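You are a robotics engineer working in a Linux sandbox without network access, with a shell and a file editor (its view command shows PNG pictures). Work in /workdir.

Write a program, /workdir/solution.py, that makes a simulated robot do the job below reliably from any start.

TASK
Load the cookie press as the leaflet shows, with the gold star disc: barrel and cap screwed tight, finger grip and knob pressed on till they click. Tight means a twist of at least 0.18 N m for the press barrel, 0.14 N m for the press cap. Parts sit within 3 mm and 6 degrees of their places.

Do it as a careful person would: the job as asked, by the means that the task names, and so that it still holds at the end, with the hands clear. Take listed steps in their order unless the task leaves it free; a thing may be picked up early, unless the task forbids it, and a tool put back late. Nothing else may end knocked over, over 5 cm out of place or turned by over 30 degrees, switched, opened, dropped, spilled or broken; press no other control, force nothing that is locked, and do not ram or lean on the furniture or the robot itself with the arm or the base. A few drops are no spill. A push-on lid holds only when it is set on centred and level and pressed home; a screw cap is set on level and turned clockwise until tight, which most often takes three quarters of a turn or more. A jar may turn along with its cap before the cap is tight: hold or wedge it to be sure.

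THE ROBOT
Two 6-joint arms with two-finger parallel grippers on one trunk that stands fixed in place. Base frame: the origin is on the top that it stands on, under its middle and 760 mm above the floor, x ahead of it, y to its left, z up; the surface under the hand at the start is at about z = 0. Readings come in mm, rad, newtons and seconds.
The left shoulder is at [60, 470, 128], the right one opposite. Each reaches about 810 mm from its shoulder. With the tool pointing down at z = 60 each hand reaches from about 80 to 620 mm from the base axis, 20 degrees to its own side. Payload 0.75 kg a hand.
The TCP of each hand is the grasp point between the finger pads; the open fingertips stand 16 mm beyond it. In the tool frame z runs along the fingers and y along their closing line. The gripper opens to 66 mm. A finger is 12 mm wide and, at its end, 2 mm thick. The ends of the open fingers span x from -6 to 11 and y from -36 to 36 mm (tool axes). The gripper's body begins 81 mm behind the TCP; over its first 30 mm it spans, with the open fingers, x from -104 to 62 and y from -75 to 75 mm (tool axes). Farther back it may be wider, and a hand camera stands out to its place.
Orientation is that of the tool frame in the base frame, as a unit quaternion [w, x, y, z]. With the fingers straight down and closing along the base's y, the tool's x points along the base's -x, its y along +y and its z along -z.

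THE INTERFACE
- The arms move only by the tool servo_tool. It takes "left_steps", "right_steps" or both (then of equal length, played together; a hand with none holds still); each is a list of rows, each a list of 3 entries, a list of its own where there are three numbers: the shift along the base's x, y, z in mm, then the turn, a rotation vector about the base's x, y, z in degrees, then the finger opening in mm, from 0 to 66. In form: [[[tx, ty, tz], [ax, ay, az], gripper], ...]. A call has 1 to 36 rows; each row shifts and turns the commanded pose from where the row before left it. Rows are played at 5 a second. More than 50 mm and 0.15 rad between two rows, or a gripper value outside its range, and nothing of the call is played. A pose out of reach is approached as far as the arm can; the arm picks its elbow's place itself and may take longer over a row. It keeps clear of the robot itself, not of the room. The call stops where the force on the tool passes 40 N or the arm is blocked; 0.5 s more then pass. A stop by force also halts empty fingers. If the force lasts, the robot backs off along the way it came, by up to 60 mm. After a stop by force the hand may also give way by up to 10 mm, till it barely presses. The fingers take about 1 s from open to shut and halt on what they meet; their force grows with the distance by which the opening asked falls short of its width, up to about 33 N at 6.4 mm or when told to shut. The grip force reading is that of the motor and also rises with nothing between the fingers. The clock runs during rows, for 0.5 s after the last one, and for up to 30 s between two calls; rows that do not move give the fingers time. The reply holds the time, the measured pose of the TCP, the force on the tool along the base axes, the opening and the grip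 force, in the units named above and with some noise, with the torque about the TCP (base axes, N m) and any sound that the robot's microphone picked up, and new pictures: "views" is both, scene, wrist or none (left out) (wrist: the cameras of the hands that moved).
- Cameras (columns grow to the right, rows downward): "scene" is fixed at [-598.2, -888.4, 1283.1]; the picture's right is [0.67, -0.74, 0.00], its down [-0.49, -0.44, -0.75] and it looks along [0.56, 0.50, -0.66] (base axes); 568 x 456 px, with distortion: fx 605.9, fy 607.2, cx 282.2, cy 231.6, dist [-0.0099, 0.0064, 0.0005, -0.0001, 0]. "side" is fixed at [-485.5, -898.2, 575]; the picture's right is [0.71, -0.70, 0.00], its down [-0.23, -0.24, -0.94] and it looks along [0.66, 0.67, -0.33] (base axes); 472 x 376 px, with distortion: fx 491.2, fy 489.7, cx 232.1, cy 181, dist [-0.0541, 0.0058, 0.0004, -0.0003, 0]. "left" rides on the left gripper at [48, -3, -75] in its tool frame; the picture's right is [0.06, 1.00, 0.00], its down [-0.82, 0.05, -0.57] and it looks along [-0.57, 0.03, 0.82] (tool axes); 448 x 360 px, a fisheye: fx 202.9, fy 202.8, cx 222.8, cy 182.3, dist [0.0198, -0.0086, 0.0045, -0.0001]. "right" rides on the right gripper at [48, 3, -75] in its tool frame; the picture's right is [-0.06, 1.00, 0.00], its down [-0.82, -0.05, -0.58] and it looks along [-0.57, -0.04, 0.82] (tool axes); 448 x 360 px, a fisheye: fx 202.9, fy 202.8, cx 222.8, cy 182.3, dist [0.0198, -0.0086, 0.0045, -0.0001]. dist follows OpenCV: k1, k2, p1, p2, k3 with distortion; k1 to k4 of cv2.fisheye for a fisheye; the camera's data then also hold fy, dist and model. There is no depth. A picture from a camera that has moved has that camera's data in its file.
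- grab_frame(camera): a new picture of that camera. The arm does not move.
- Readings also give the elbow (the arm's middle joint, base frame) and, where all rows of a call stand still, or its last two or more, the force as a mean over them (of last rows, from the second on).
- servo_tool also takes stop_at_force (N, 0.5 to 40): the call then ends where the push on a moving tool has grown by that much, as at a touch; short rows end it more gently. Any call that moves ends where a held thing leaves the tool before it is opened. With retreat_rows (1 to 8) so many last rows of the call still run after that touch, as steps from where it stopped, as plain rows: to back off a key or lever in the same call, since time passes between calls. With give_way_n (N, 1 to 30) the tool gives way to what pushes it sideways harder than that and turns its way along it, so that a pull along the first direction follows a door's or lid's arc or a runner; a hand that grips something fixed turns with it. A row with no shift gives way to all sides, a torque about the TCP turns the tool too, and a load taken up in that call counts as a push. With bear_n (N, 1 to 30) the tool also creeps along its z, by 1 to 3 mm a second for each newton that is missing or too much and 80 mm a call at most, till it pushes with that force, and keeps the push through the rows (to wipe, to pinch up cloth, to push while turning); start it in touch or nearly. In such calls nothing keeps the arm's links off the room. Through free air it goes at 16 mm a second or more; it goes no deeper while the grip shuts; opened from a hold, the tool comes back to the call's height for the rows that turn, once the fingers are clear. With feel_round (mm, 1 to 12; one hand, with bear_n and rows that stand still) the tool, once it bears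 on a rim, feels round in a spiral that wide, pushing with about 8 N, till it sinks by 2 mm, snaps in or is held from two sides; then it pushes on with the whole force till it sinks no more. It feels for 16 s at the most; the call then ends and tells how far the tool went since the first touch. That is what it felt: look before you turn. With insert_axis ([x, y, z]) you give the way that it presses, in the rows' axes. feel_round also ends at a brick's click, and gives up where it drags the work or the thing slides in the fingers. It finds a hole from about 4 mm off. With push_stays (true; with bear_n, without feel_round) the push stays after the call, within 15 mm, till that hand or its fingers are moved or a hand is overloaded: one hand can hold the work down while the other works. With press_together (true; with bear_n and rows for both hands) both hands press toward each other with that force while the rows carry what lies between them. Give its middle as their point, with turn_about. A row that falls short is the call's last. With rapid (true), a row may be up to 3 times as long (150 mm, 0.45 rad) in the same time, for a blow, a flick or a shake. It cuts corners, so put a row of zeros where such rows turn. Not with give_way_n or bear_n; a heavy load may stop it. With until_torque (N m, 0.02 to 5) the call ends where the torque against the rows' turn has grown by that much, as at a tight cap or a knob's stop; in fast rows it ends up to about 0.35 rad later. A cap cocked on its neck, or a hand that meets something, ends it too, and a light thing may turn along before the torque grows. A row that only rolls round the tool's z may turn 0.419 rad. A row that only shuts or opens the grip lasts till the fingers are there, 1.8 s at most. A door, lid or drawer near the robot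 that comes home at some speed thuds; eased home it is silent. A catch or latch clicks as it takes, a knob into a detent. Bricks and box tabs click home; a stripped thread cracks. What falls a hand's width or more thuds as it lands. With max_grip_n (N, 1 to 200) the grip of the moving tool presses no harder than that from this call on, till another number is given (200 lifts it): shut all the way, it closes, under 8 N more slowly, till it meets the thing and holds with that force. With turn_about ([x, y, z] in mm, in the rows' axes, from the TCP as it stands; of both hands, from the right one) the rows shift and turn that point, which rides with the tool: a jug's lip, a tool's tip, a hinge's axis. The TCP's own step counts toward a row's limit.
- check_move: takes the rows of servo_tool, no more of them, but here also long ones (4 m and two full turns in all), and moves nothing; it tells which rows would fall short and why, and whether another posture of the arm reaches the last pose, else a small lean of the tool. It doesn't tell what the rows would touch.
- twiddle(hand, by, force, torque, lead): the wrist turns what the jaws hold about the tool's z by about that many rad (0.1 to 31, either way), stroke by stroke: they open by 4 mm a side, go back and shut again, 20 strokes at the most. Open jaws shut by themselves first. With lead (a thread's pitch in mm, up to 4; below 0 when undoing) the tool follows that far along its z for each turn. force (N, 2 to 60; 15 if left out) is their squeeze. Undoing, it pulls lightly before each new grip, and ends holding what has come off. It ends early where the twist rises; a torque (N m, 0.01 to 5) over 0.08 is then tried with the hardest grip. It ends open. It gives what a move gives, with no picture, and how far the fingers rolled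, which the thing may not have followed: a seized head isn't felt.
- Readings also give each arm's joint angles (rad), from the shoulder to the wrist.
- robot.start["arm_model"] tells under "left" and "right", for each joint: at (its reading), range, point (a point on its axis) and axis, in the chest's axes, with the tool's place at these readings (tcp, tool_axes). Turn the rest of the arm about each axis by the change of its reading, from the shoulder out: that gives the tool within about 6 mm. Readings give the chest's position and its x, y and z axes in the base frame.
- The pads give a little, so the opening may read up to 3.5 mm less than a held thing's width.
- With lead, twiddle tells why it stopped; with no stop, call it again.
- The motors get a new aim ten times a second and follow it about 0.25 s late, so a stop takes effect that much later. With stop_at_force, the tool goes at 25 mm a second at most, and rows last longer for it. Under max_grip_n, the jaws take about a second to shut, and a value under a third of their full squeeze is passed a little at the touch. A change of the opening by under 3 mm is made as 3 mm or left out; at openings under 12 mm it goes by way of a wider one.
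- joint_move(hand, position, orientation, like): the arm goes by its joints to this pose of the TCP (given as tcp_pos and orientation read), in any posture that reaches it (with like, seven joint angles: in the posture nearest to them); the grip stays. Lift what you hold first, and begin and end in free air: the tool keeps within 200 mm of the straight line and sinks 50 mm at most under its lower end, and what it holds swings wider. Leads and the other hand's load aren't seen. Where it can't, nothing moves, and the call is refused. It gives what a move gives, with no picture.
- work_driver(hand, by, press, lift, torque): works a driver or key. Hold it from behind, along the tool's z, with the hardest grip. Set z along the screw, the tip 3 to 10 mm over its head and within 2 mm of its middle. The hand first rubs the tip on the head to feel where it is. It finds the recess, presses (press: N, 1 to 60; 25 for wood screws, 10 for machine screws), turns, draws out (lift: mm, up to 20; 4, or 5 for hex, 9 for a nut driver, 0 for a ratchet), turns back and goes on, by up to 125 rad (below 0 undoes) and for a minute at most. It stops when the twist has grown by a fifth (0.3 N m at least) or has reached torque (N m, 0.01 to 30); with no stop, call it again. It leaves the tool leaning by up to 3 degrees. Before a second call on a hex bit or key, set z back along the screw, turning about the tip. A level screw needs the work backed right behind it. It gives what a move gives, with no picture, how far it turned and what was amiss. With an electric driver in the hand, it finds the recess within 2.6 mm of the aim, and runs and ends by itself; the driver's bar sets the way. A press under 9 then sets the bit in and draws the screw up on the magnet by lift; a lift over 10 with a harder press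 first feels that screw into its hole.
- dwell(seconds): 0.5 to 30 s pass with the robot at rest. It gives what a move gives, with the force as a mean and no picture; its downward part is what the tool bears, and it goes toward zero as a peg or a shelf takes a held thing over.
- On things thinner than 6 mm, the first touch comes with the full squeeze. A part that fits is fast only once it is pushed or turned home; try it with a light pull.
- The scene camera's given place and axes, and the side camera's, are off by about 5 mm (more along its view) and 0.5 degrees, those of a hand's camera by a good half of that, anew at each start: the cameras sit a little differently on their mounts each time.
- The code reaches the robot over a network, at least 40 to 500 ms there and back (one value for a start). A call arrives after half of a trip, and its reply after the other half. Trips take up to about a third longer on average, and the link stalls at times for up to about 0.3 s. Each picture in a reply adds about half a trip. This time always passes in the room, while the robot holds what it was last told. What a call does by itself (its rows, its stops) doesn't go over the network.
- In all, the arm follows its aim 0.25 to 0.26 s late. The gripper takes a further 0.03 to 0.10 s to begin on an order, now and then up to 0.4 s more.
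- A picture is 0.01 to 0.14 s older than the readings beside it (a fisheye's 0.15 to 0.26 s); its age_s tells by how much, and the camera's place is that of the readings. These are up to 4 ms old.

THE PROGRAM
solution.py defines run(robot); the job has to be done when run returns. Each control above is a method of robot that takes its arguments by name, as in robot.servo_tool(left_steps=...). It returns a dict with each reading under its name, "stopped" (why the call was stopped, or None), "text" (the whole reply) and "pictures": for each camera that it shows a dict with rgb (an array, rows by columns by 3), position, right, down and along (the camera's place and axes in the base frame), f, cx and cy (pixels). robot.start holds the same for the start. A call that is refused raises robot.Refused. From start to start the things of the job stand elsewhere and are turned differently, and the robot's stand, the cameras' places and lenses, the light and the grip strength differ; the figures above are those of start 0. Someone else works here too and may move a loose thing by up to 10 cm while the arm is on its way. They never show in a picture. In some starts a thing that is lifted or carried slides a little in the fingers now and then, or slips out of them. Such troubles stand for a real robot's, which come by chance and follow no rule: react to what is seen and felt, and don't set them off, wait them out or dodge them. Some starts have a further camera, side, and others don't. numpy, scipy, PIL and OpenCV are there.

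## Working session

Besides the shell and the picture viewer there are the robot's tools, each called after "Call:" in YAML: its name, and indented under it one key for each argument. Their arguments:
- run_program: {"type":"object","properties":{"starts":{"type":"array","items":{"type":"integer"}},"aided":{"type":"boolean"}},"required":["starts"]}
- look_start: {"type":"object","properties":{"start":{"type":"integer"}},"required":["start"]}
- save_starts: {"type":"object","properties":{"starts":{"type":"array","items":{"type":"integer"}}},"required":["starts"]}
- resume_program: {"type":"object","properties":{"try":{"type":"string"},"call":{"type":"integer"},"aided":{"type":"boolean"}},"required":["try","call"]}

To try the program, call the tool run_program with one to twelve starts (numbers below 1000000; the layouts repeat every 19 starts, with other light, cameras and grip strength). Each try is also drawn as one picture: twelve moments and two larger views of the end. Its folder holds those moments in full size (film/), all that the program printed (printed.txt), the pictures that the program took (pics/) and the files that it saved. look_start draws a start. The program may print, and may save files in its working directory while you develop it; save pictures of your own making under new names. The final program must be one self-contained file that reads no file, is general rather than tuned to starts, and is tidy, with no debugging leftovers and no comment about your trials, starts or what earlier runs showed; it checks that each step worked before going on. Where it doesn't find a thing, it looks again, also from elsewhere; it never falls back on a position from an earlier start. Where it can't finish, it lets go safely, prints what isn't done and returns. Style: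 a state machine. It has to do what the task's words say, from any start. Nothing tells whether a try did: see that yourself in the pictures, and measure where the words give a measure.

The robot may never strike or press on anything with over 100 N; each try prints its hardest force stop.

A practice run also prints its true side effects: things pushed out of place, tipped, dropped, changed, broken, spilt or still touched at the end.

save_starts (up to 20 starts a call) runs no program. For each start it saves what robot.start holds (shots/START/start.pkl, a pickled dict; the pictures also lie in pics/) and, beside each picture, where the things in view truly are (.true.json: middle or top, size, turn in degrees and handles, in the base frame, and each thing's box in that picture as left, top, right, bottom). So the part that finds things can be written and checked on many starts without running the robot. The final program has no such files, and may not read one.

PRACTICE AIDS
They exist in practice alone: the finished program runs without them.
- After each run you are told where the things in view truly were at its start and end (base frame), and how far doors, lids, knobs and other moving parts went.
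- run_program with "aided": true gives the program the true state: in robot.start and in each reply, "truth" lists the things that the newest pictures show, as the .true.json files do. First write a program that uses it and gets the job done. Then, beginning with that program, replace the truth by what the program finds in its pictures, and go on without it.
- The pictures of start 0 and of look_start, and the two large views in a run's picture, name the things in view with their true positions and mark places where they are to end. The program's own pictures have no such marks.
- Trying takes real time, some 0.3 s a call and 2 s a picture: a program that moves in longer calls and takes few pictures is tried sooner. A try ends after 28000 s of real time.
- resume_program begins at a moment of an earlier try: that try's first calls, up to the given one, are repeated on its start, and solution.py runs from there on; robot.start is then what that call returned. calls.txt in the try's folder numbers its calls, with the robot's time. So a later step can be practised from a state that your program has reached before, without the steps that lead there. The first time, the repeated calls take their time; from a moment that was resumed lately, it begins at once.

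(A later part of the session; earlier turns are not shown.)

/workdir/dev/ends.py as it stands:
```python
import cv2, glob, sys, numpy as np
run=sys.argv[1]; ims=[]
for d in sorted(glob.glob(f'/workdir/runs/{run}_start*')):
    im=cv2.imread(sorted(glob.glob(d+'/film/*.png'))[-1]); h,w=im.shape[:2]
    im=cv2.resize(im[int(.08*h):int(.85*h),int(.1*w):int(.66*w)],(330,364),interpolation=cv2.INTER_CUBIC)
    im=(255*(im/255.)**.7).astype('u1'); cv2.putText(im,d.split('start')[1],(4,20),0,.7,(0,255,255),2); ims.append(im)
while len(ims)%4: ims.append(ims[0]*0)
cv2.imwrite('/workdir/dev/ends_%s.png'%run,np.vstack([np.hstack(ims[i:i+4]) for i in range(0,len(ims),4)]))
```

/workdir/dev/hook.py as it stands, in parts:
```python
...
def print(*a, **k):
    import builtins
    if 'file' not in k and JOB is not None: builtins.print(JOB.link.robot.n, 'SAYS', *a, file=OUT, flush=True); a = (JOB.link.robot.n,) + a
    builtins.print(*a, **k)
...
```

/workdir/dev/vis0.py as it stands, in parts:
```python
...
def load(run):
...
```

View /workdir/dev/ends_032.png

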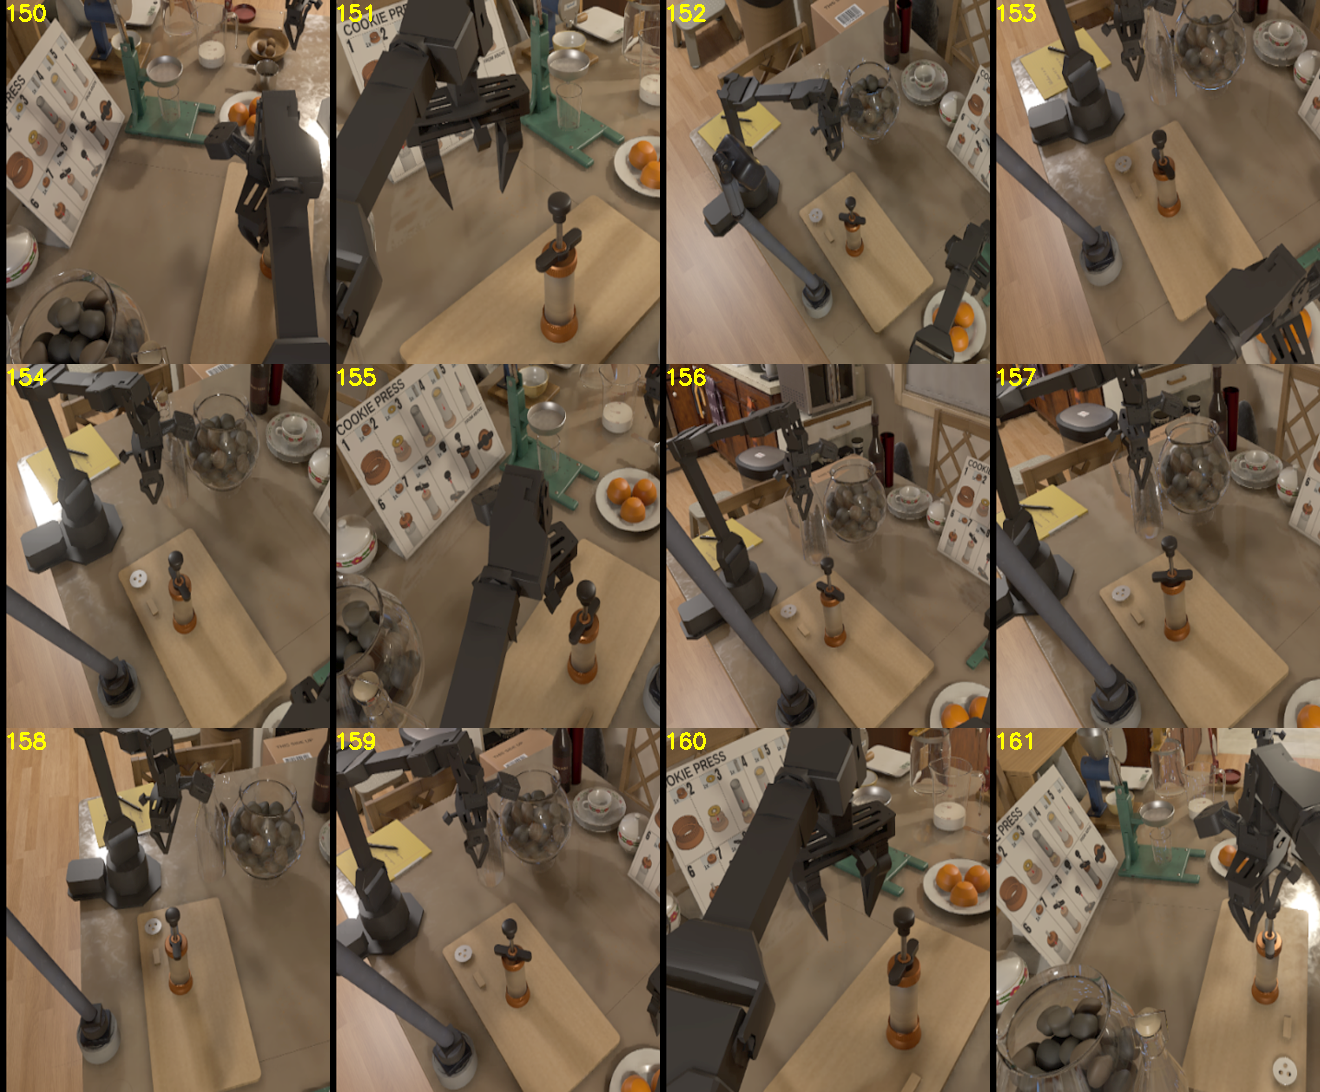

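Call:
run_program:
  starts: [162,163,164,165,166,167,168,169,170,171,172,173]

```text
start 162: the program ran to its end; ended at 793 s after 635 calls; force stops 0; side effects: none; picture: runs/033_start162/film.png
truly, at the start (base frame, mm): cookie press foot middle [180.0, 79.0, 26.0], turned -90.0 degrees; star disc middle [115.0, 179.0, 21.0], turned -90.0 degrees; dough log middle [230.0, 279.0, 51.0], turned -90.0 degrees; press plunger middle [260.0, -46.0, 66.0], turned -90.0 degrees; press barrel middle [260.0, 194.0, 70.0], turned -90.0 degrees; press cap middle [130.0, -31.0, 26.0], turned -90.0 degrees; finger grip middle [285.0, 79.0, 18.0], turned -90.0 degrees; plunger knob middle [220.0, -126.0, 28.0], turned -90.0 degrees; wire bail middle [318.0, 473.0, 299.0], turned to 0.0 degrees (shut 0.0, open 115.0); bottle stopper middle [318.0, 473.0, 305.0], turned 22.0 degrees; beach stone middle [459.0, 440.0, 162.0], turned 48.0 degrees; beach stone middle [485.0, 395.0, 162.0], turned 111.0 degrees; glass water bottle middle [318.0, 473.0, 153.0], turned 22.0 degrees; cream jug middle [469.0, -557.0, 73.0], turned -158.0 degrees; beach stone middle [491.0, 425.0, 145.0], turned -104.0 degrees; beach stone middle [457.0, 486.0, 160.0], turned -149.0 degrees
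truly, at the end (base frame, mm): cookie press foot middle [176.0, 97.0, 26.0], turned -123.0 degrees; star disc middle [176.0, 97.0, 25.0], turned -173.0 degrees; dough log middle [176.0, 96.0, 65.0], turned -115.0 degrees; press plunger middle [176.0, 97.0, 158.0], turned -113.0 degrees; press barrel middle [176.0, 97.0, 83.0], turned 11.0 degrees; press cap middle [176.0, 97.0, 143.0], turned 37.0 degrees; finger grip middle [176.0, 97.0, 151.0], turned 94.0 degrees; plunger knob middle [176.0, 97.0, 216.0], turned -101.0 degrees; orange half middle [271.0, -339.0, 28.0], turned 2.0 degrees; cup of rice middle [306.0, -473.0, 26.0], turned 2.0 degrees; orange half middle [330.0, -302.0, 28.0], turned 2.0 degrees; fruit plate middle [290.0, -303.0, 11.0], turned 2.0 degrees; orange half middle [268.0, -269.0, 28.0], turned 2.0 degrees; bottle stopper middle [318.0, 473.0, 305.0], turned 22.0 degrees; wire bail middle [318.0, 473.0, 299.0], turned to 0.0 degrees (shut 0.0, open 115.0); clover disc middle [115.0, 269.0, 21.0], turned -90.0 degrees
truly, parts that move: wire bail turns from 0 (shut) to 115 (open) degrees: 0 at the start, 0 to 0 on the way, 0 at the end

start 163: the program ran to its end; ended at 801 s after 614 calls; force stops 0; side effects: none; picture: runs/033_start163/film.png
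truly, at the start (base frame, mm): cookie press foot middle [190.0, 114.0, 26.0], turned -93.0 degrees; star disc middle [129.0, 217.0, 21.0], turned -93.0 degrees; dough log middle [249.0, 311.0, 51.0], turned -93.0 degrees; press plunger middle [263.0, -15.0, 66.0], turned -93.0 degrees; press barrel middle [275.0, 225.0, 70.0], turned -93.0 degrees; press cap middle [134.0, 6.0, 26.0], turned -93.0 degrees; finger grip middle [294.0, 109.0, 18.0], turned -93.0 degrees; plunger knob middle [220.0, -93.0, 28.0], turned -93.0 degrees; wire bail middle [348.0, 466.0, 299.0], turned to 0.0 degrees (shut 0.0, open 115.0); bottle stopper middle [348.0, 466.0, 305.0], turned 18.0 degrees; cream jug middle [427.0, -572.0, 73.0], turned -162.0 degrees; glass water bottle middle [348.0, 466.0, 153.0], turned 18.0 degrees; cup of rice middle [270.0, -477.0, 26.0], turned -2.0 degrees; orange half middle [307.0, -308.0, 28.0], turned -2.0 degrees; orange half middle [245.0, -340.0, 28.0], turned -2.0 degrees; walnut middle [259.0, -626.0, 23.0], turned 88.0 degrees
truly, at the end (base frame, mm): cookie press foot middle [192.0, 130.0, 26.0], turned -175.0 degrees; star disc middle [193.0, 130.0, 25.0], turned 150.0 degrees; dough log middle [191.0, 132.0, 65.0], turned -143.0 degrees; press plunger middle [192.0, 131.0, 158.0], turned -131.0 degrees; press barrel middle [192.0, 130.0, 83.0], turned -40.0 degrees; press cap middle [192.0, 130.0, 143.0], turned 5.0 degrees; finger grip middle [192.0, 130.0, 151.0], turned 105.0 degrees; plunger knob middle [192.0, 131.0, 216.0], turned -93.0 degrees; orange half middle [245.0, -340.0, 28.0], turned -2.0 degrees; cup of rice middle [270.0, -477.0, 26.0], turned -2.0 degrees; orange half middle [307.0, -308.0, 28.0], turned -2.0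 degrees; fruit plate middle [266.0, -306.0, 11.0], turned -2.0 degrees; orange half middle [247.0, -271.0, 28.0], turned -2.0 degrees; clover disc middle [134.0, 306.0, 21.0], turned -93.0 degrees; cream jug middle [427.0, -572.0, 73.0], turned -162.0 degrees; walnut middle [224.0, -604.0, 23.0], turned -152.0 degrees
truly, parts that move: wire bail turns from 0 (shut) to 115 (open) degrees: 0 at the start, 0 to 0 on the way, 0 at the end

start 164: the program ran to its end; ended at 895 s after 602 calls; force stops 0; side effects: none; picture: runs/033_start164/film.png
truly, at the start (base frame, mm): cookie press foot middle [200.0, 79.0, 26.0], turned -87.0 degrees; star disc middle [129.0, 175.0, 21.0], turned -87.0 degrees; dough log middle [238.0, 281.0, 51.0], turned -87.0 degrees; press plunger middle [287.0, -41.0, 66.0], turned -87.0 degrees; press barrel middle [273.0, 198.0, 70.0], turned -87.0 degrees; press cap middle [157.0, -34.0, 26.0], turned -87.0 degrees; finger grip middle [305.0, 85.0, 18.0], turned -87.0 degrees; plunger knob middle [252.0, -123.0, 28.0], turned -87.0 degrees; bottle stopper middle [349.0, 454.0, 305.0], turned 20.0 degrees; wire bail middle [349.0, 454.0, 299.0], turned to 0.0 degrees (shut 0.0, open 115.0); cream jug middle [458.0, -581.0, 73.0], turned -160.0 degrees; cup of rice middle [298.0, -490.0, 26.0], turned 0.0 degrees; glass water bottle middle [349.0, 454.0, 153.0], turned 20.0 degrees; orange half middle [330.0, -320.0, 28.0], turned 0.0 degrees; orange half middle [269.0, -355.0, 28.0], turned 0.0 degrees; beach stone middle [513.0, 370.0, 162.0], turned 109.0 degrees
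truly, at the end (base frame, mm): cookie press foot middle [195.0, 112.0, 26.0], turned -125.0 degrees; star disc middle [195.0, 111.0, 25.0], turned -176.0 degrees; dough log middle [195.0, 112.0, 65.0], turned -119.0 degrees; press plunger middle [195.0, 111.0, 158.0], turned -105.0 degrees; press barrel middle [195.0, 112.0, 83.0], turned 0.0 degrees; press cap middle [195.0, 112.0, 143.0], turned 32.0 degrees; finger grip middle [195.0, 112.0, 151.0], turned 107.0 degrees; plunger knob middle [195.0, 111.0, 216.0], turned -99.0 degrees; orange half middle [269.0, -355.0, 28.0], turned 0.0 degrees; cup of rice middle [298.0, -490.0, 26.0], turned 0.0 degrees; orange half middle [330.0, -320.0, 28.0], turned 0.0 degrees; orange half middle [269.0, -285.0, 28.0], turned 0.0 degrees; fruit plate middle [289.0, -320.0, 11.0], turned 0.0 degrees; wire bail middle [349.0, 454.0, 299.0], turned to 0.0 degrees (shut 0.0, open 115.0); bottle stopper middle [349.0, 454.0, 305.0], turned 20.0 degrees; clover disc middle [124.0, 265.0, 21.0], turned -87.0 degrees
truly, parts that move: wire bail turns from 0 (shut) to 115 (open) degrees: 0 at the start, 0 to 0 on the way, 0 at the end

start 165: the program ran to its end; ended at 950 s after 641 calls; force stops 0; side effects: none; picture: runs/033_start165/film.png
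truly, at the start (base frame, mm): cookie press foot middle [212.0, 99.0, 26.0], turned -84.0 degrees; star disc middle [137.0, 191.0, 21.0], turned -84.0 degrees; dough log middle [241.0, 303.0, 51.0], turned -84.0 degrees; press plunger middle [304.0, -18.0, 66.0], turned -84.0 degrees; press barrel middle [280.0, 221.0, 70.0], turned -84.0 degrees; press cap middle [173.0, -16.0, 26.0], turned -84.0 degrees; finger grip middle [316.0, 109.0, 18.0], turned -84.0 degrees; plunger knob middle [272.0, -101.0, 28.0], turned -84.0 degrees; wire bail middle [315.0, 466.0, 299.0], turned to 0.0 degrees (shut 0.0, open 115.0); bottle stopper middle [315.0, 466.0, 305.0], turned 27.0 degrees; beach stone middle [453.0, 491.0, 160.0], turned -144.0 degrees; glass water bottle middle [315.0, 466.0, 153.0], turned 27.0 degrees; beach stone middle [490.0, 518.0, 149.0], turned -44.0 degrees; beach stone middle [531.0, 498.0, 152.0], turned -162.0 degrees; glass globe vase middle [489.0, 447.0, 122.0], turned 7.0 degrees; beach stone middle [537.0, 448.0, 135.0], turned 164.0 degrees
truly, at the end (base frame, mm): cookie press foot middle [201.0, 110.0, 26.0], turned 163.0 degrees; star disc middle [201.0, 111.0, 25.0], turned 126.0 degrees; dough log middle [201.0, 111.0, 65.0], turned -159.0 degrees; press plunger middle [200.0, 110.0, 158.0], turned -147.0 degrees; press barrel middle [201.0, 110.0, 83.0], turned -62.0 degrees; press cap middle [201.0, 110.0, 143.0], turned 3.0 degrees; finger grip middle [201.0, 110.0, 151.0], turned -57.0 degrees; plunger knob middle [200.0, 110.0, 216.0], turned -98.0 degrees; orange half middle [339.0, -347.0, 28.0], turned 7.0 degrees; wire bail middle [315.0, 466.0, 299.0], turned to 0.0 degrees (shut 0.0, open 115.0); bottle stopper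 middle [315.0, 466.0, 305.0], turned 27.0 degrees; cup of rice middle [386.0, -477.0, 26.0], turned 7.0 degrees; orange half middle [331.0, -277.0, 28.0], turned 7.0 degrees; fruit plate middle [355.0, -310.0, 11.0], turned 7.0 degrees; orange half middle [395.0, -305.0, 28.0], turned 7.0 degrees; clover disc middle [128.0, 281.0, 21.0], turned -84.0 degrees
truly, parts that move: wire bail turns from 0 (shut) to 115 (open) degrees: 0 at the start, 0 to 0 on the way, 0 at the end

start 166: the program ran to its end; ended at 1227 s after 691 calls; force stops 0; side effects: none; picture: runs/033_start166/film.png
truly, at the start (base frame, mm): cookie press foot middle [179.0, 99.0, 26.0], turned -91.0 degrees; star disc middle [116.0, 200.0, 21.0], turned -91.0 degrees; dough log middle [233.0, 298.0, 51.0], turned -91.0 degrees; press plunger middle [257.0, -28.0, 66.0], turned -91.0 degrees; press barrel middle [262.0, 212.0, 70.0], turned -91.0 degrees; press cap middle [127.0, -10.0, 26.0], turned -91.0 degrees; finger grip middle [284.0, 97.0, 18.0], turned -91.0 degrees; plunger knob middle [215.0, -107.0, 28.0], turned -91.0 degrees; wire bail middle [330.0, 485.0, 299.0], turned to 0.0 degrees (shut 0.0, open 115.0); bottle stopper middle [330.0, 485.0, 305.0], turned 20.0 degrees; beach stone middle [469.0, 446.0, 162.0], turned 46.0 degrees; beach stone middle [495.0, 401.0, 162.0], turned 109.0 degrees; beach stone middle [469.0, 492.0, 160.0], turned -151.0 degrees; beach stone middle [501.0, 430.0, 145.0], turned -106.0 degrees; cream jug middle [444.0, -550.0, 73.0], turned -160.0 degrees; glass water bottle middle [330.0, 485.0, 153.0], turned 20.0 degrees
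truly, at the end (base frame, mm): cookie press foot middle [177.0, 117.0, 26.0], turned -159.0 degrees; star disc middle [177.0, 116.0, 25.0], turned 165.0 degrees; dough log middle [178.0, 119.0, 65.0], turned -107.0 degrees; press plunger middle [177.0, 117.0, 158.0], turned -111.0 degrees; press barrel middle [177.0, 117.0, 83.0], turned -26.0 degrees; press cap middle [177.0, 117.0, 143.0], turned 24.0 degrees; finger grip middle [177.0, 117.0, 151.0], turned -87.0 degrees; plunger knob middle [177.0, 117.0, 216.0], turned -103.0 degrees; cup of rice middle [284.0, -460.0, 26.0], turned 0.0 degrees; orange half middle [254.0, -325.0, 28.0], turned 0.0 degrees; orange half middle [315.0, -290.0, 28.0], turned 0.0 degrees; fruit plate middle [274.0, -290.0, 11.0], turned 0.0 degrees; orange half middle [254.0, -255.0, 28.0], turned 0.0 degrees; bottle stopper middle [330.0, 485.0, 305.0], turned 20.0 degrees; walnut middle [242.0, -589.0, 23.0], turned -150.0 degrees; clover disc middle [118.0, 290.0, 21.0], turned -91.0 degrees
truly, parts that move: wire bail turns from 0 (shut) to 115 (open) degrees: 0 at the start, 0 to 0 on the way, 0 at the end
Setback: the foot isn't where it was.
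Setback: the left arm stopped in row 5 (left hand): the held thing left the tool; the commanded pose is now the measured one.
Setback: the finger grip isn't where it was.

start 167: the program ran to its end; ended at 800 s after 626 calls; force stops 0; side effects: none; picture: runs/033_start167/film.png
truly, at the start (base frame, mm): cookie press foot middle [240.0, 93.0, 26.0], turned -99.0 degrees; star disc middle [192.0, 202.0, 21.0], turned -99.0 degrees; dough log middle [322.0, 282.0, 51.0], turned -99.0 degrees; press plunger middle [299.0, -43.0, 66.0], turned -99.0 degrees; press barrel middle [338.0, 194.0, 70.0], turned -99.0 degrees; press cap middle [173.0, -8.0, 26.0], turned -99.0 degrees; finger grip middle [344.0, 76.0, 18.0], turned -99.0 degrees; plunger knob middle [247.0, -116.0, 28.0], turned -99.0 degrees; cream jug middle [416.0, -583.0, 73.0], turned -168.0 degrees; cup of rice middle [269.0, -472.0, 26.0], turned -8.0 degrees; orange half middle [322.0, -308.0, 28.0], turned -8.0 degrees; clover disc middle [206.0, 291.0, 21.0], turned -99.0 degrees; glass water bottle middle [440.0, 458.0, 153.0], turned 12.0 degrees; orange half middle [257.0, -334.0, 28.0], turned -8.0 degrees; juice glass middle [547.0, -298.0, 54.0], turned -98.0 degrees; walnut middle [243.0, -620.0, 23.0], turned 82.0 degrees
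truly, at the end (base frame, mm): cookie press foot middle [234.0, 118.0, 26.0], turned 153.0 degrees; star disc middle [234.0, 117.0, 25.0], turned 129.0 degrees; dough log middle [235.0, 117.0, 65.0], turned -153.0 degrees; press plunger middle [233.0, 118.0, 158.0], turned -154.0 degrees; press barrel middle [234.0, 118.0, 83.0], turned -60.0 degrees; press cap middle [234.0, 118.0, 143.0], turned -5.0 degrees; finger grip middle [234.0, 118.0, 151.0], turned 105.0 degrees; plunger knob middle [233.0, 118.0, 216.0], turned -100.0 degrees; cup of rice middle [269.0, -472.0, 26.0], turned -8.0 degrees; orange half middle [257.0, -334.0, 28.0], turned -8.0 degrees; orange half middle [322.0, -308.0, 28.0], turned -8.0 degrees; fruit plate middle [282.0, -302.0, 11.0], turned -8.0 degrees; orange half middle [266.0, -265.0, 28.0], turned -7.0 degrees; clover disc middle [207.0, 291.0, 21.0], turned -99.0 degrees; walnut middle [210.0, -595.0, 23.0], turned -158.0 degrees; cream jug middle [416.0, -583.0, 73.0], turned -168.0 degrees

start 168: the program ran to its end; ended at 860 s after 605 calls; force stops 0; side effects: none; picture: runs/033_start168/film.png
truly, at the start (base frame, mm): cookie press foot middle [250.0, 108.0, 26.0], turned -96.0 degrees; star disc middle [197.0, 215.0, 21.0], turned -96.0 degrees; dough log middle [322.0, 301.0, 51.0], turned -96.0 degrees; press plunger middle [316.0, -25.0, 66.0], turned -96.0 degrees; press barrel middle [343.0, 214.0, 70.0], turned -96.0 degrees; press cap middle [188.0, 4.0, 26.0], turned -96.0 degrees; finger grip middle [355.0, 97.0, 18.0], turned -96.0 degrees; plunger knob middle [267.0, -100.0, 28.0], turned -96.0 degrees; wire bail middle [435.0, 455.0, 299.0], turned to 0.0 degrees (shut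 0.0, open 115.0); bottle stopper middle [435.0, 455.0, 305.0], turned 14.0 degrees; cream jug middle [435.0, -587.0, 73.0], turned -166.0 degrees; glass water bottle middle [435.0, 455.0, 153.0], turned 14.0 degrees; cup of rice middle [286.0, -479.0, 26.0], turned -6.0 degrees; orange half middle [335.0, -314.0, 28.0], turned -6.0 degrees; orange half middle [270.0, -342.0, 28.0], turned -6.0 degrees; beach stone middle [574.0, 447.0, 160.0], turned -158.0 degrees
truly, at the end (base frame, mm): cookie press foot middle [245.0, 117.0, 26.0], turned -167.0 degrees; star disc middle [246.0, 117.0, 25.0], turned 168.0 degrees; dough log middle [245.0, 117.0, 65.0], turned -122.0 degrees; press plunger middle [245.0, 117.0, 158.0], turned -122.0 degrees; press barrel middle [245.0, 117.0, 83.0], turned -18.0 degrees; press cap middle [245.0, 117.0, 143.0], turned 40.0 degrees; finger grip middle [245.0, 117.0, 151.0], turned 105.0 degrees; plunger knob middle [245.0, 117.0, 216.0], turned -97.0 degrees; orange half middle [270.0, -342.0, 28.0], turned -6.0 degrees; cup of rice middle [286.0, -479.0, 26.0], turned -6.0 degrees; orange half middle [335.0, -314.0, 28.0], turned -6.0 degrees; bottle stopper middle [435.0, 455.0, 305.0], turned 14.0 degrees; wire bail middle [435.0, 455.0, 299.0], turned to 0.0 degrees (shut 0.0, open 115.0); fruit plate middle [294.0, -309.0, 11.0], turned -6.0 degrees; orange half middle [278.0, -272.0, 28.0], turned -6.0 degrees; clover disc middle [207.0, 304.0, 21.0], turned -96.0 degrees
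truly, parts that move: wire bail turns from 0 (shut) to 115 (open) degrees: 0 at the start, 0 to 0 on the way, 0 at the end

start 169: the program ran to its end; ended at 908 s after 652 calls; force stops 0; side effects: none; picture: runs/033_start169/film.png
truly, at the start (base frame, mm): cookie press foot middle [190.0, 40.0, 26.0], turned -80.0 degrees; star disc middle [109.0, 127.0, 21.0], turned -80.0 degrees; dough log middle [205.0, 245.0, 51.0], turned -80.0 degrees; press plunger middle [290.0, -70.0, 66.0], turned -80.0 degrees; press barrel middle [249.0, 167.0, 70.0], turned -80.0 degrees; press cap middle [160.0, -77.0, 26.0], turned -80.0 degrees; finger grip middle [293.0, 58.0, 18.0], turned -80.0 degrees; plunger knob middle [265.0, -155.0, 28.0], turned -80.0 degrees; bottle stopper middle [277.0, 418.0, 305.0], turned 31.0 degrees; wire bail middle [277.0, 418.0, 299.0], turned to 0.1 degrees (shut 0.0, open 115.0); cup of rice middle [407.0, -519.0, 26.0], turned 11.0 degrees; orange half middle [353.0, -392.0, 28.0], turned 11.0 degrees; orange half middle [406.0, -346.0, 28.0], turned 11.0 degrees; fruit plate middle [366.0, -354.0, 11.0], turned 11.0 degrees; orange half middle [340.0, -323.0, 28.0], turned 11.0 degrees; walnut middle [390.0, -654.0, 23.0], turned -139.0 degrees
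truly, at the end (base frame, mm): cookie press foot middle [187.0, 65.0, 26.0], turned -108.0 degrees; star disc middle [188.0, 65.0, 25.0], turned -156.0 degrees; dough log middle [187.0, 67.0, 65.0], turned -98.0 degrees; press plunger middle [188.0, 65.0, 158.0], turned -92.0 degrees; press barrel middle [187.0, 65.0, 83.0], turned 28.0 degrees; press cap middle [187.0, 65.0, 143.0], turned -65.0 degrees; finger grip middle [187.0, 65.0, 151.0], turned 103.0 degrees; plunger knob middle [188.0, 65.0, 216.0], turned -44.0 degrees; orange half middle [353.0, -392.0, 28.0], turned 11.0 degrees; orange half middle [340.0, -323.0, 28.0], turned 11.0 degrees; fruit plate middle [366.0, -354.0, 11.0], turned 11.0 degrees; orange half middle [406.0, -346.0, 28.0], turned 11.0 degrees; cup of rice middle [407.0, -519.0, 26.0], turned 11.0 degrees; clover disc middle [93.0, 215.0, 21.0], turned -80.0 degrees; glass water bottle middle [277.0, 418.0, 153.0], turned 31.0 degrees; baking board middle [210.0, 43.0, 10.0], turned -80.0 degrees
truly, parts that move: wire bail turns from 0 (shut) to 115 (open) degrees: 0.1 at the start, 0.1 to 0.1 on the way, 0.1 at the end

start 170: the program ran to its end; ended at 1014 s after 616 calls; force stops 0; side effects: none; picture: runs/033_start170/film.png
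truly, at the start (base frame, mm): cookie press foot middle [198.0, 115.0, 26.0], turned -87.0 degrees; star disc middle [128.0, 212.0, 21.0], turned -87.0 degrees; dough log middle [238.0, 318.0, 51.0], turned -87.0 degrees; press plunger middle [284.0, -6.0, 66.0], turned -87.0 degrees; press barrel middle [272.0, 234.0, 70.0], turned -87.0 degrees; press cap middle [153.0, 3.0, 26.0], turned -87.0 degrees; finger grip middle [303.0, 121.0, 18.0], turned -87.0 degrees; plunger knob middle [248.0, -87.0, 28.0], turned -87.0 degrees; bottle stopper middle [321.0, 475.0, 305.0], turned 24.0 degrees; wire bail middle [321.0, 475.0, 299.0], turned to 0.0 degrees (shut 0.0, open 115.0); cream jug middle [502.0, -551.0, 73.0], turned -156.0 degrees; cup of rice middle [337.0, -471.0, 26.0], turned 4.0 degrees; glass water bottle middle [321.0, 475.0, 153.0], turned 24.0 degrees; walnut middle [341.0, -621.0, 23.0], turned 94.0 degrees; walnut middle [303.0, -603.0, 23.0], turned -146.0 degrees; orange half middle [298.0, -338.0, 28.0], turned 4.0 degrees
truly, at the end (base frame, mm): cookie press foot middle [190.0, 137.0, 26.0], turned -134.0 degrees; star disc middle [190.0, 136.0, 25.0], turned 173.0 degrees; dough log middle [190.0, 138.0, 65.0], turned -118.0 degrees; press plunger middle [189.0, 137.0, 158.0], turned -88.0 degrees; press barrel middle [190.0, 137.0, 83.0], turned -11.0 degrees; press cap middle [190.0, 137.0, 143.0], turned 50.0 degrees; finger grip middle [190.0, 137.0, 151.0], turned 105.0 degrees; plunger knob middle [189.0, 137.0, 216.0], turned -87.0 degrees; orange half middle [298.0, -338.0, 28.0], turned 4.0 degrees; cup of rice middle [337.0, -471.0, 26.0], turned 4.0 degrees; bottle stopper middle [321.0, 475.0, 305.0], turned 24.0 degrees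; wire bail middle [321.0, 475.0, 299.0], turned to 0.0 degrees (shut 0.0, open 115.0); orange half middle [294.0, -269.0, 28.0], turned 4.0 degrees; fruit plate middle [316.0, -302.0, 11.0], turned 4.0 degrees; orange half middle [357.0, -300.0, 28.0], turned 4.0 degrees; clover disc middle [124.0, 302.0, 21.0], turned -87.0 degrees
truly, parts that move: wire bail turns from 0 (shut) to 115 (open) degrees: 0 at the start, 0 to 0 on the way, 0 at the end
Setback: the left arm stopped in row 9 (left hand): the held thing left the tool; the commanded pose is now the measured one.

start 171: the program ran to its end; ended at 877 s after 627 calls; force stops 0; side effects: none; picture: runs/033_start171/film.png
truly, at the start (base frame, mm): cookie press foot middle [212.0, 17.0, 26.0], turned -97.0 degrees; star disc middle [161.0, 125.0, 21.0], turned -97.0 degrees; dough log middle [288.0, 209.0, 51.0], turned -97.0 degrees; press plunger middle [276.0, -117.0, 66.0], turned -97.0 degrees; press barrel middle [307.0, 121.0, 70.0], turned -97.0 degrees; press cap middle [149.0, -85.0, 26.0], turned -97.0 degrees; finger grip middle [317.0, 4.0, 18.0], turned -97.0 degrees; plunger knob middle [226.0, -191.0, 28.0], turned -97.0 degrees; wire bail middle [403.0, 380.0, 299.0], turned to 0.1 degrees (shut 0.0, open 115.0); bottle stopper middle [403.0, 380.0, 305.0], turned 15.0 degrees; glass water bottle middle [403.0, 380.0, 153.0], turned 15.0 degrees; beach stone middle [538.0, 329.0, 162.0], turned 40.0 degrees; beach stone middle [559.0, 281.0, 162.0], turned 104.0 degrees; beach stone middle [568.0, 310.0, 145.0], turned -111.0 degrees; beach stone middle [542.0, 375.0, 160.0], turned -156.0 degrees; beach stone middle [580.0, 229.0, 130.0], turned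 1.0 degrees
truly, at the end (base frame, mm): cookie press foot middle [207.0, 34.0, 26.0], turned -140.0 degrees; star disc middle [207.0, 36.0, 25.0], turned -177.0 degrees; dough log middle [205.0, 35.0, 65.0], turned -121.0 degrees; press plunger middle [207.0, 35.0, 158.0], turned -109.0 degrees; press barrel middle [207.0, 34.0, 83.0], turned -5.0 degrees; press cap middle [207.0, 34.0, 143.0], turned -91.0 degrees; finger grip middle [207.0, 34.0, 151.0], turned 93.0 degrees; plunger knob middle [207.0, 35.0, 216.0], turned -110.0 degrees; orange half middle [253.0, -419.0, 28.0], turned -5.0 degrees; orange half middle [317.0, -390.0, 28.0], turned -5.0 degrees; orange half middle [259.0, -350.0, 28.0], turned -5.0 degrees; fruit plate middle [276.0, -386.0, 11.0], turned -5.0 degrees; wire bail middle [403.0, 380.0, 299.0], turned to 0.1 degrees (shut 0.0, open 115.0); bottle stopper middle [403.0, 380.0, 305.0], turned 15.0 degrees; cup of rice middle [271.0, -557.0, 26.0], turned -5.0 degrees; clover disc middle [173.0, 214.0, 21.0], turned -97.0 degrees
truly, parts that move: wire bail turns from 0 (shut) to 115 (open) degrees: 0.1 at the start, 0.1 to 0.1 on the way, 0.1 at the end

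start 172: the simulator could not run this start; take another

start 173: the program ran to its end; ended at 821 s after 605 calls; force stops 0; side effects: none; picture: runs/033_start173/film.png
truly, at the start (base frame, mm): cookie press foot middle [221.0, 48.0, 26.0], turned -86.0 degrees; star disc middle [148.0, 143.0, 21.0], turned -86.0 degrees; dough log middle [256.0, 251.0, 51.0], turned -86.0 degrees; press plunger middle [309.0, -71.0, 66.0], turned -86.0 degrees; press barrel middle [292.0, 168.0, 70.0], turned -86.0 degrees; press cap middle [179.0, -66.0, 26.0], turned -86.0 degrees; finger grip middle [325.0, 55.0, 18.0], turned -86.0 degrees; plunger knob middle [275.0, -154.0, 28.0], turned -86.0 degrees; wire bail middle [354.0, 441.0, 299.0], turned to 0.1 degrees (shut 0.0, open 115.0); bottle stopper middle [354.0, 441.0, 305.0], turned 24.0 degrees; glass water bottle middle [354.0, 441.0, 153.0], turned 24.0 degrees; baking board middle [240.0, 49.0, 10.0], turned -86.0 degrees; glass globe vase middle [526.0, 407.0, 122.0], turned 2.0 degrees; beach stone middle [572.0, 454.0, 152.0], turned -167.0 degrees; clover disc middle [142.0, 233.0, 21.0], turned -86.0 degrees; orange half middle [302.0, -300.0, 28.0], turned 2.0 degrees
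truly, at the end (base frame, mm): cookie press foot middle [212.0, 70.0, 26.0], turned -130.0 degrees; star disc middle [212.0, 71.0, 25.0], turned 178.0 degrees; dough log middle [211.0, 70.0, 65.0], turned -115.0 degrees; press plunger middle [213.0, 70.0, 158.0], turned -101.0 degrees; press barrel middle [212.0, 70.0, 83.0], turned -7.0 degrees; press cap middle [212.0, 70.0, 143.0], turned 35.0 degrees; finger grip middle [212.0, 70.0, 151.0], turned 94.0 degrees; plunger knob middle [213.0, 70.0, 216.0], turned -121.0 degrees; orange half middle [304.0, -370.0, 28.0], turned 2.0 degrees; orange half middle [302.0, -300.0, 28.0], turned 2.0 degrees; orange half middle [364.0, -333.0, 28.0], turned 2.0 degrees; fruit plate middle [323.0, -334.0, 11.0], turned 2.0 degrees; cup of rice middle [339.0, -504.0, 26.0], turned 2.0 degrees; clover disc middle [142.0, 232.0, 21.0], turned -86.0 degrees; baking board middle [241.0, 49.0, 10.0], turned -86.0 degrees; walnut middle [301.0, -634.0, 23.0], turned -148.0 degrees
truly, parts that move: wire bail turns from 0 (shut) to 115 (open) degrees: 0.1 at the start, 0.1 to 0.1 on the way, 0.1 at the end
```

```bash
cd /workdir; python3 dev/ends.py 033; sed -n '/^FOOT/,/^BOARD\b/p' src/b_shapes.py | head -50; grep -n -E "^(FOOT|BARREL|DOUGH|PLUNGER|STAR|DISC)" -A2 src/b_shapes.py | head -30; ls shots | head -30 | tr '\n' ' '; f=$(ls shots/*/pics/*scene*.true.json | head -1); python3 - "$f" <<'E'
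import json,sys
for t in json.load(open(sys.argv[1])):
    if any(k in t['name'] for k in ('dough','barrel','plunger','star','foot')): print(t)
E
```

```text
FOOT = Lathe([(31.5, 0), (33.8, 0), (29.5, 12.6), (29.3, 26.8), (26.3, 26.8), (26.3, 13.4), (21.7, 13.4), (21.7, 11.6),
              (26, 11.6)], creases=(3, 4), faint=(6, 7))
DISC = Lathe([(0, 0), (24.6, 0), (24.6, 1.8), (0, 1.8)])
DOUGH = Lathe([(0, 0), (18.2, 0), (21, 4), (21, 74), (18.2, 78), (0, 78)])
PLUNGER = Lathe([(0, 0), (21.8, 0), (22.4, 3.3), (22.4, 8.1), (5, 8.1), (5, 107.7), (0, 107.7)], creases=(5,))
BARREL = Lathe([(23.8, 0), (25.3, 0), (25.3, 115), (23.8, 115)], creases=(3,), faint=(0, 1))
CAP = Lathe([(0, 0), (29.1, 0), (29.1, 12.8), (26.8, 15.5), (11, 15.5), (11, 27.1), (10.2, 28), (6, 28), (6, 15),
             (0, 15)], creases=(7,))
GRIP = Winged(11.8, 16.3, 10.6, Prism(point_symmetric(arc((38.4, 0), 9.75, -90 * DEG, 90 * DEG, 7)), 4.5))
KNOB = Lathe([(0, 0), (10.3, 0), (10.6, 11.6), (17.2, 17), (17.8, 18.6), (17.8, 26.8), (16.8, 28.2), (9.9, 31.3),
              (0, 32)])

# One finger as the hand's camera sees it, in the tool frame, with y counted from its pad.
FINGER = np.array([(20, 90, -75), (27, 32, -52), (16.88, 23.21, -30), (8.45, 0.29, 16.55), (-1.39, 0.03, 15.76),
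                   (-25.46, 6.65, -50), (-32, 8, -80), (-32, 90, -90)])
PINCH = np.array([3.0, 0.0, 12.0])                # where the pads meet a part, near the fingertips
FINGERTIP = np.array([(8.45, 0, 16.6), (-1.4, 0, 16.0)])
FINGER_EDGES = ((2, 0.35, 0.95, 14), (3, 0.2, 0.8, 4), (4, 0.05, 0.85, 20))
FINGER_SPHERES = 10                               # so many of the hand's spheres, the first ones, are the fingers
TRUNK = np.array([(0, 0, 30, 50), (0, 0, 80, 35), (-10, 0, 130, 25), (-25, 0, 180, 25)])      # as spheres
SHOULDER_RADIUS = 37


def on_finger(points, side, width):
    return (points + [0, width / 2, 0]) * [1, side, 1]


def finger_outline(side, width):
    corners, rows = on_finger(FINGER, side, width), []
    for i, start, end, count in FINGER_EDGES:
        run = corners[i + 1] - corners[i]
        places = corners[i] + run * np.linspace(start, end, count)[:, None]
        rows.append(np.c_[places, np.tile(np.r_[unit(run), 0, 0, 0, 1], (count, 1))])
    return np.vstack(rows)


def hand_spheres(width):
    """Spheres (centre and radius, in the tool frame) that stand for the hand."""
    finger = np.array([(3.5, 0, 11, 5.5), (2.5, 3, 2, 8), (1, 7, -12, 12), (-1, 13, -30, 18), (-2, 20, -56, 26)])
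    fingers = [np.c_[on_finger(finger[:, :3], side, width), finger[:, 3]] for side in (-1, 1)]
    rail = [(x, y, -104, 25) for x in (-15, 15) for y in (-52, -26, 0, 26, 52)]
    mounts = [(x, y, z, 22) for x, z in ((-84, -108), (-58, -102), (-60, -135), (42, -92), (42, -120))
              for y in (-10, 10)]
    return np.vstack(fingers + [rail, mounts, [(0, 0, -145, 45), (0, 0, -195, 45)]])


130:FOOT = Lathe([(31.5, 0), (33.8, 0), (29.5, 12.6), (29.3, 26.8), (26.3, 26.8), (26.3, 13.4), (21.7, 13.4), (21.7, 11.6),
131-              (26, 11.6)], creases=(3, 4), faint=(6, 7))
132:DISC = Lathe([(0, 0), (24.6, 0), (24.6, 1.8), (0, 1.8)])
133:DOUGH = Lathe([(0, 0), (18.2, 0), (21, 4), (21, 74), (18.2, 78), (0, 78)])
134:PLUNGER = Lathe([(0, 0), (21.8, 0), (22.4, 3.3), (22.4, 8.1), (5, 8.1), (5, 107.7), (0, 107.7)], creases=(5,))
135:BARREL = Lathe([(23.8, 0), (25.3, 0), (25.3, 115), (23.8, 115)], creases=(3,), faint=(0, 1))
136-CAP = Lathe([(0, 0), (29.1, 0), (29.1, 12.8), (26.8, 15.5), (11, 15.5), (11, 27.1), (10.2, 28), (6, 28), (6, 15),
137-             (0, 15)], creases=(7,))
0 1 10 11 12 13 14 15 16 17 18 2 3 4 5 6 7 8 9 Traceback (most recent call last):
  File "<stdin>", line 3, in <module>
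  File "<stdin>", line 3, in <genexpr>
TypeError: string indices must be integers, not 'str'
```

View /workdir/dev/ends_033.png

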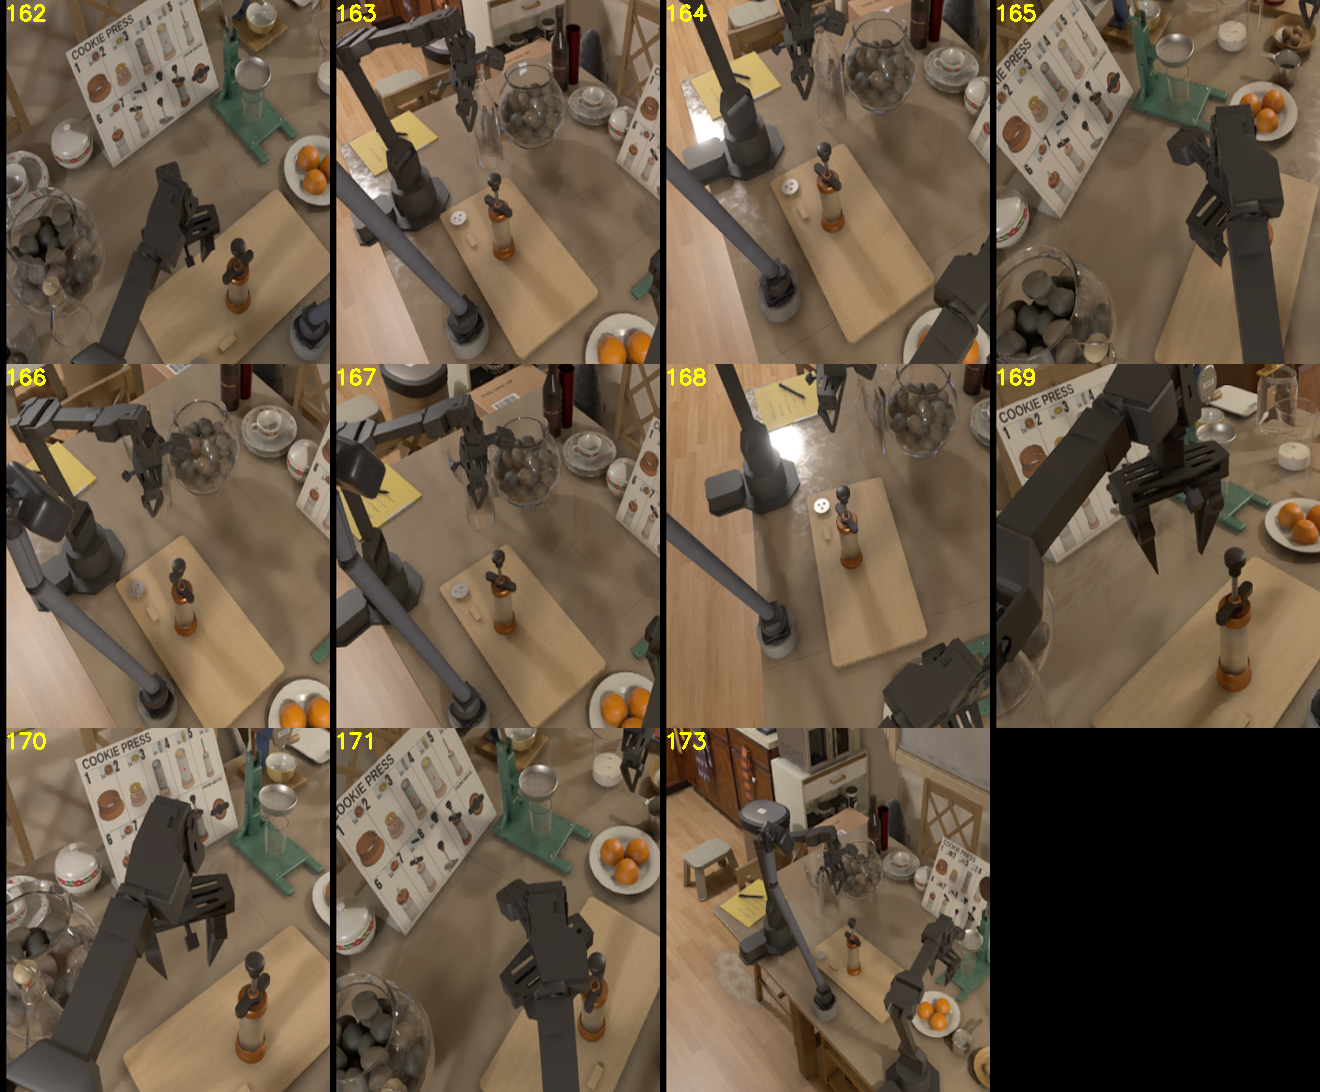

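```bash
cd /workdir; ls runs/033_start166/pics | grep png | wc -l; ls runs/033_start166/pics | grep png | head -150 | tr '\n' ' ' | sed 's/_left.png/l/g; s/_right.png/r/g'
```

```text
150
000l 000r 000_scene.png 000_side.png 007l 009l 012l 014l 017l 020r 025l 027l 032l 034l 037l 039l 042l 044l 045l 048l 052l 063l 067l 069l 085l 087l 090l 092l 095l 097l 098l 101l 104l 106l 108l 128l 131l 133l 136l 138l 141l 143l 156l 158l 161l 163l 165l 168l 169l 171l 178l 193l 209l 214l 239l 244l 272l 275l 277l 285l 287l 289l 291l 293l 295l 297l 298l 301l 308l 334l 336l 339l 349l 351l 353l 355l 357l 360l 362l 363l 365l 371l 393l 396l 398l 404l 406l 408l 416l 418l 420l 423l 426l 428l 430l 437l 439l 442l 444l 446l 448l 449l 451l 457l 476l 482l 499l 515l 520l 537l 542l 560l 565l 570l 572l 574l 576l 579l 582l 584l 589l 591l 593l 595l 597l 599l 600l 602l 607l 627l 632l 665l 667l 669l 677l 679l 681l 683l 685l 687l 689l 691l 692l 696r 698r 700r 706l 708l 714l 749l 
```

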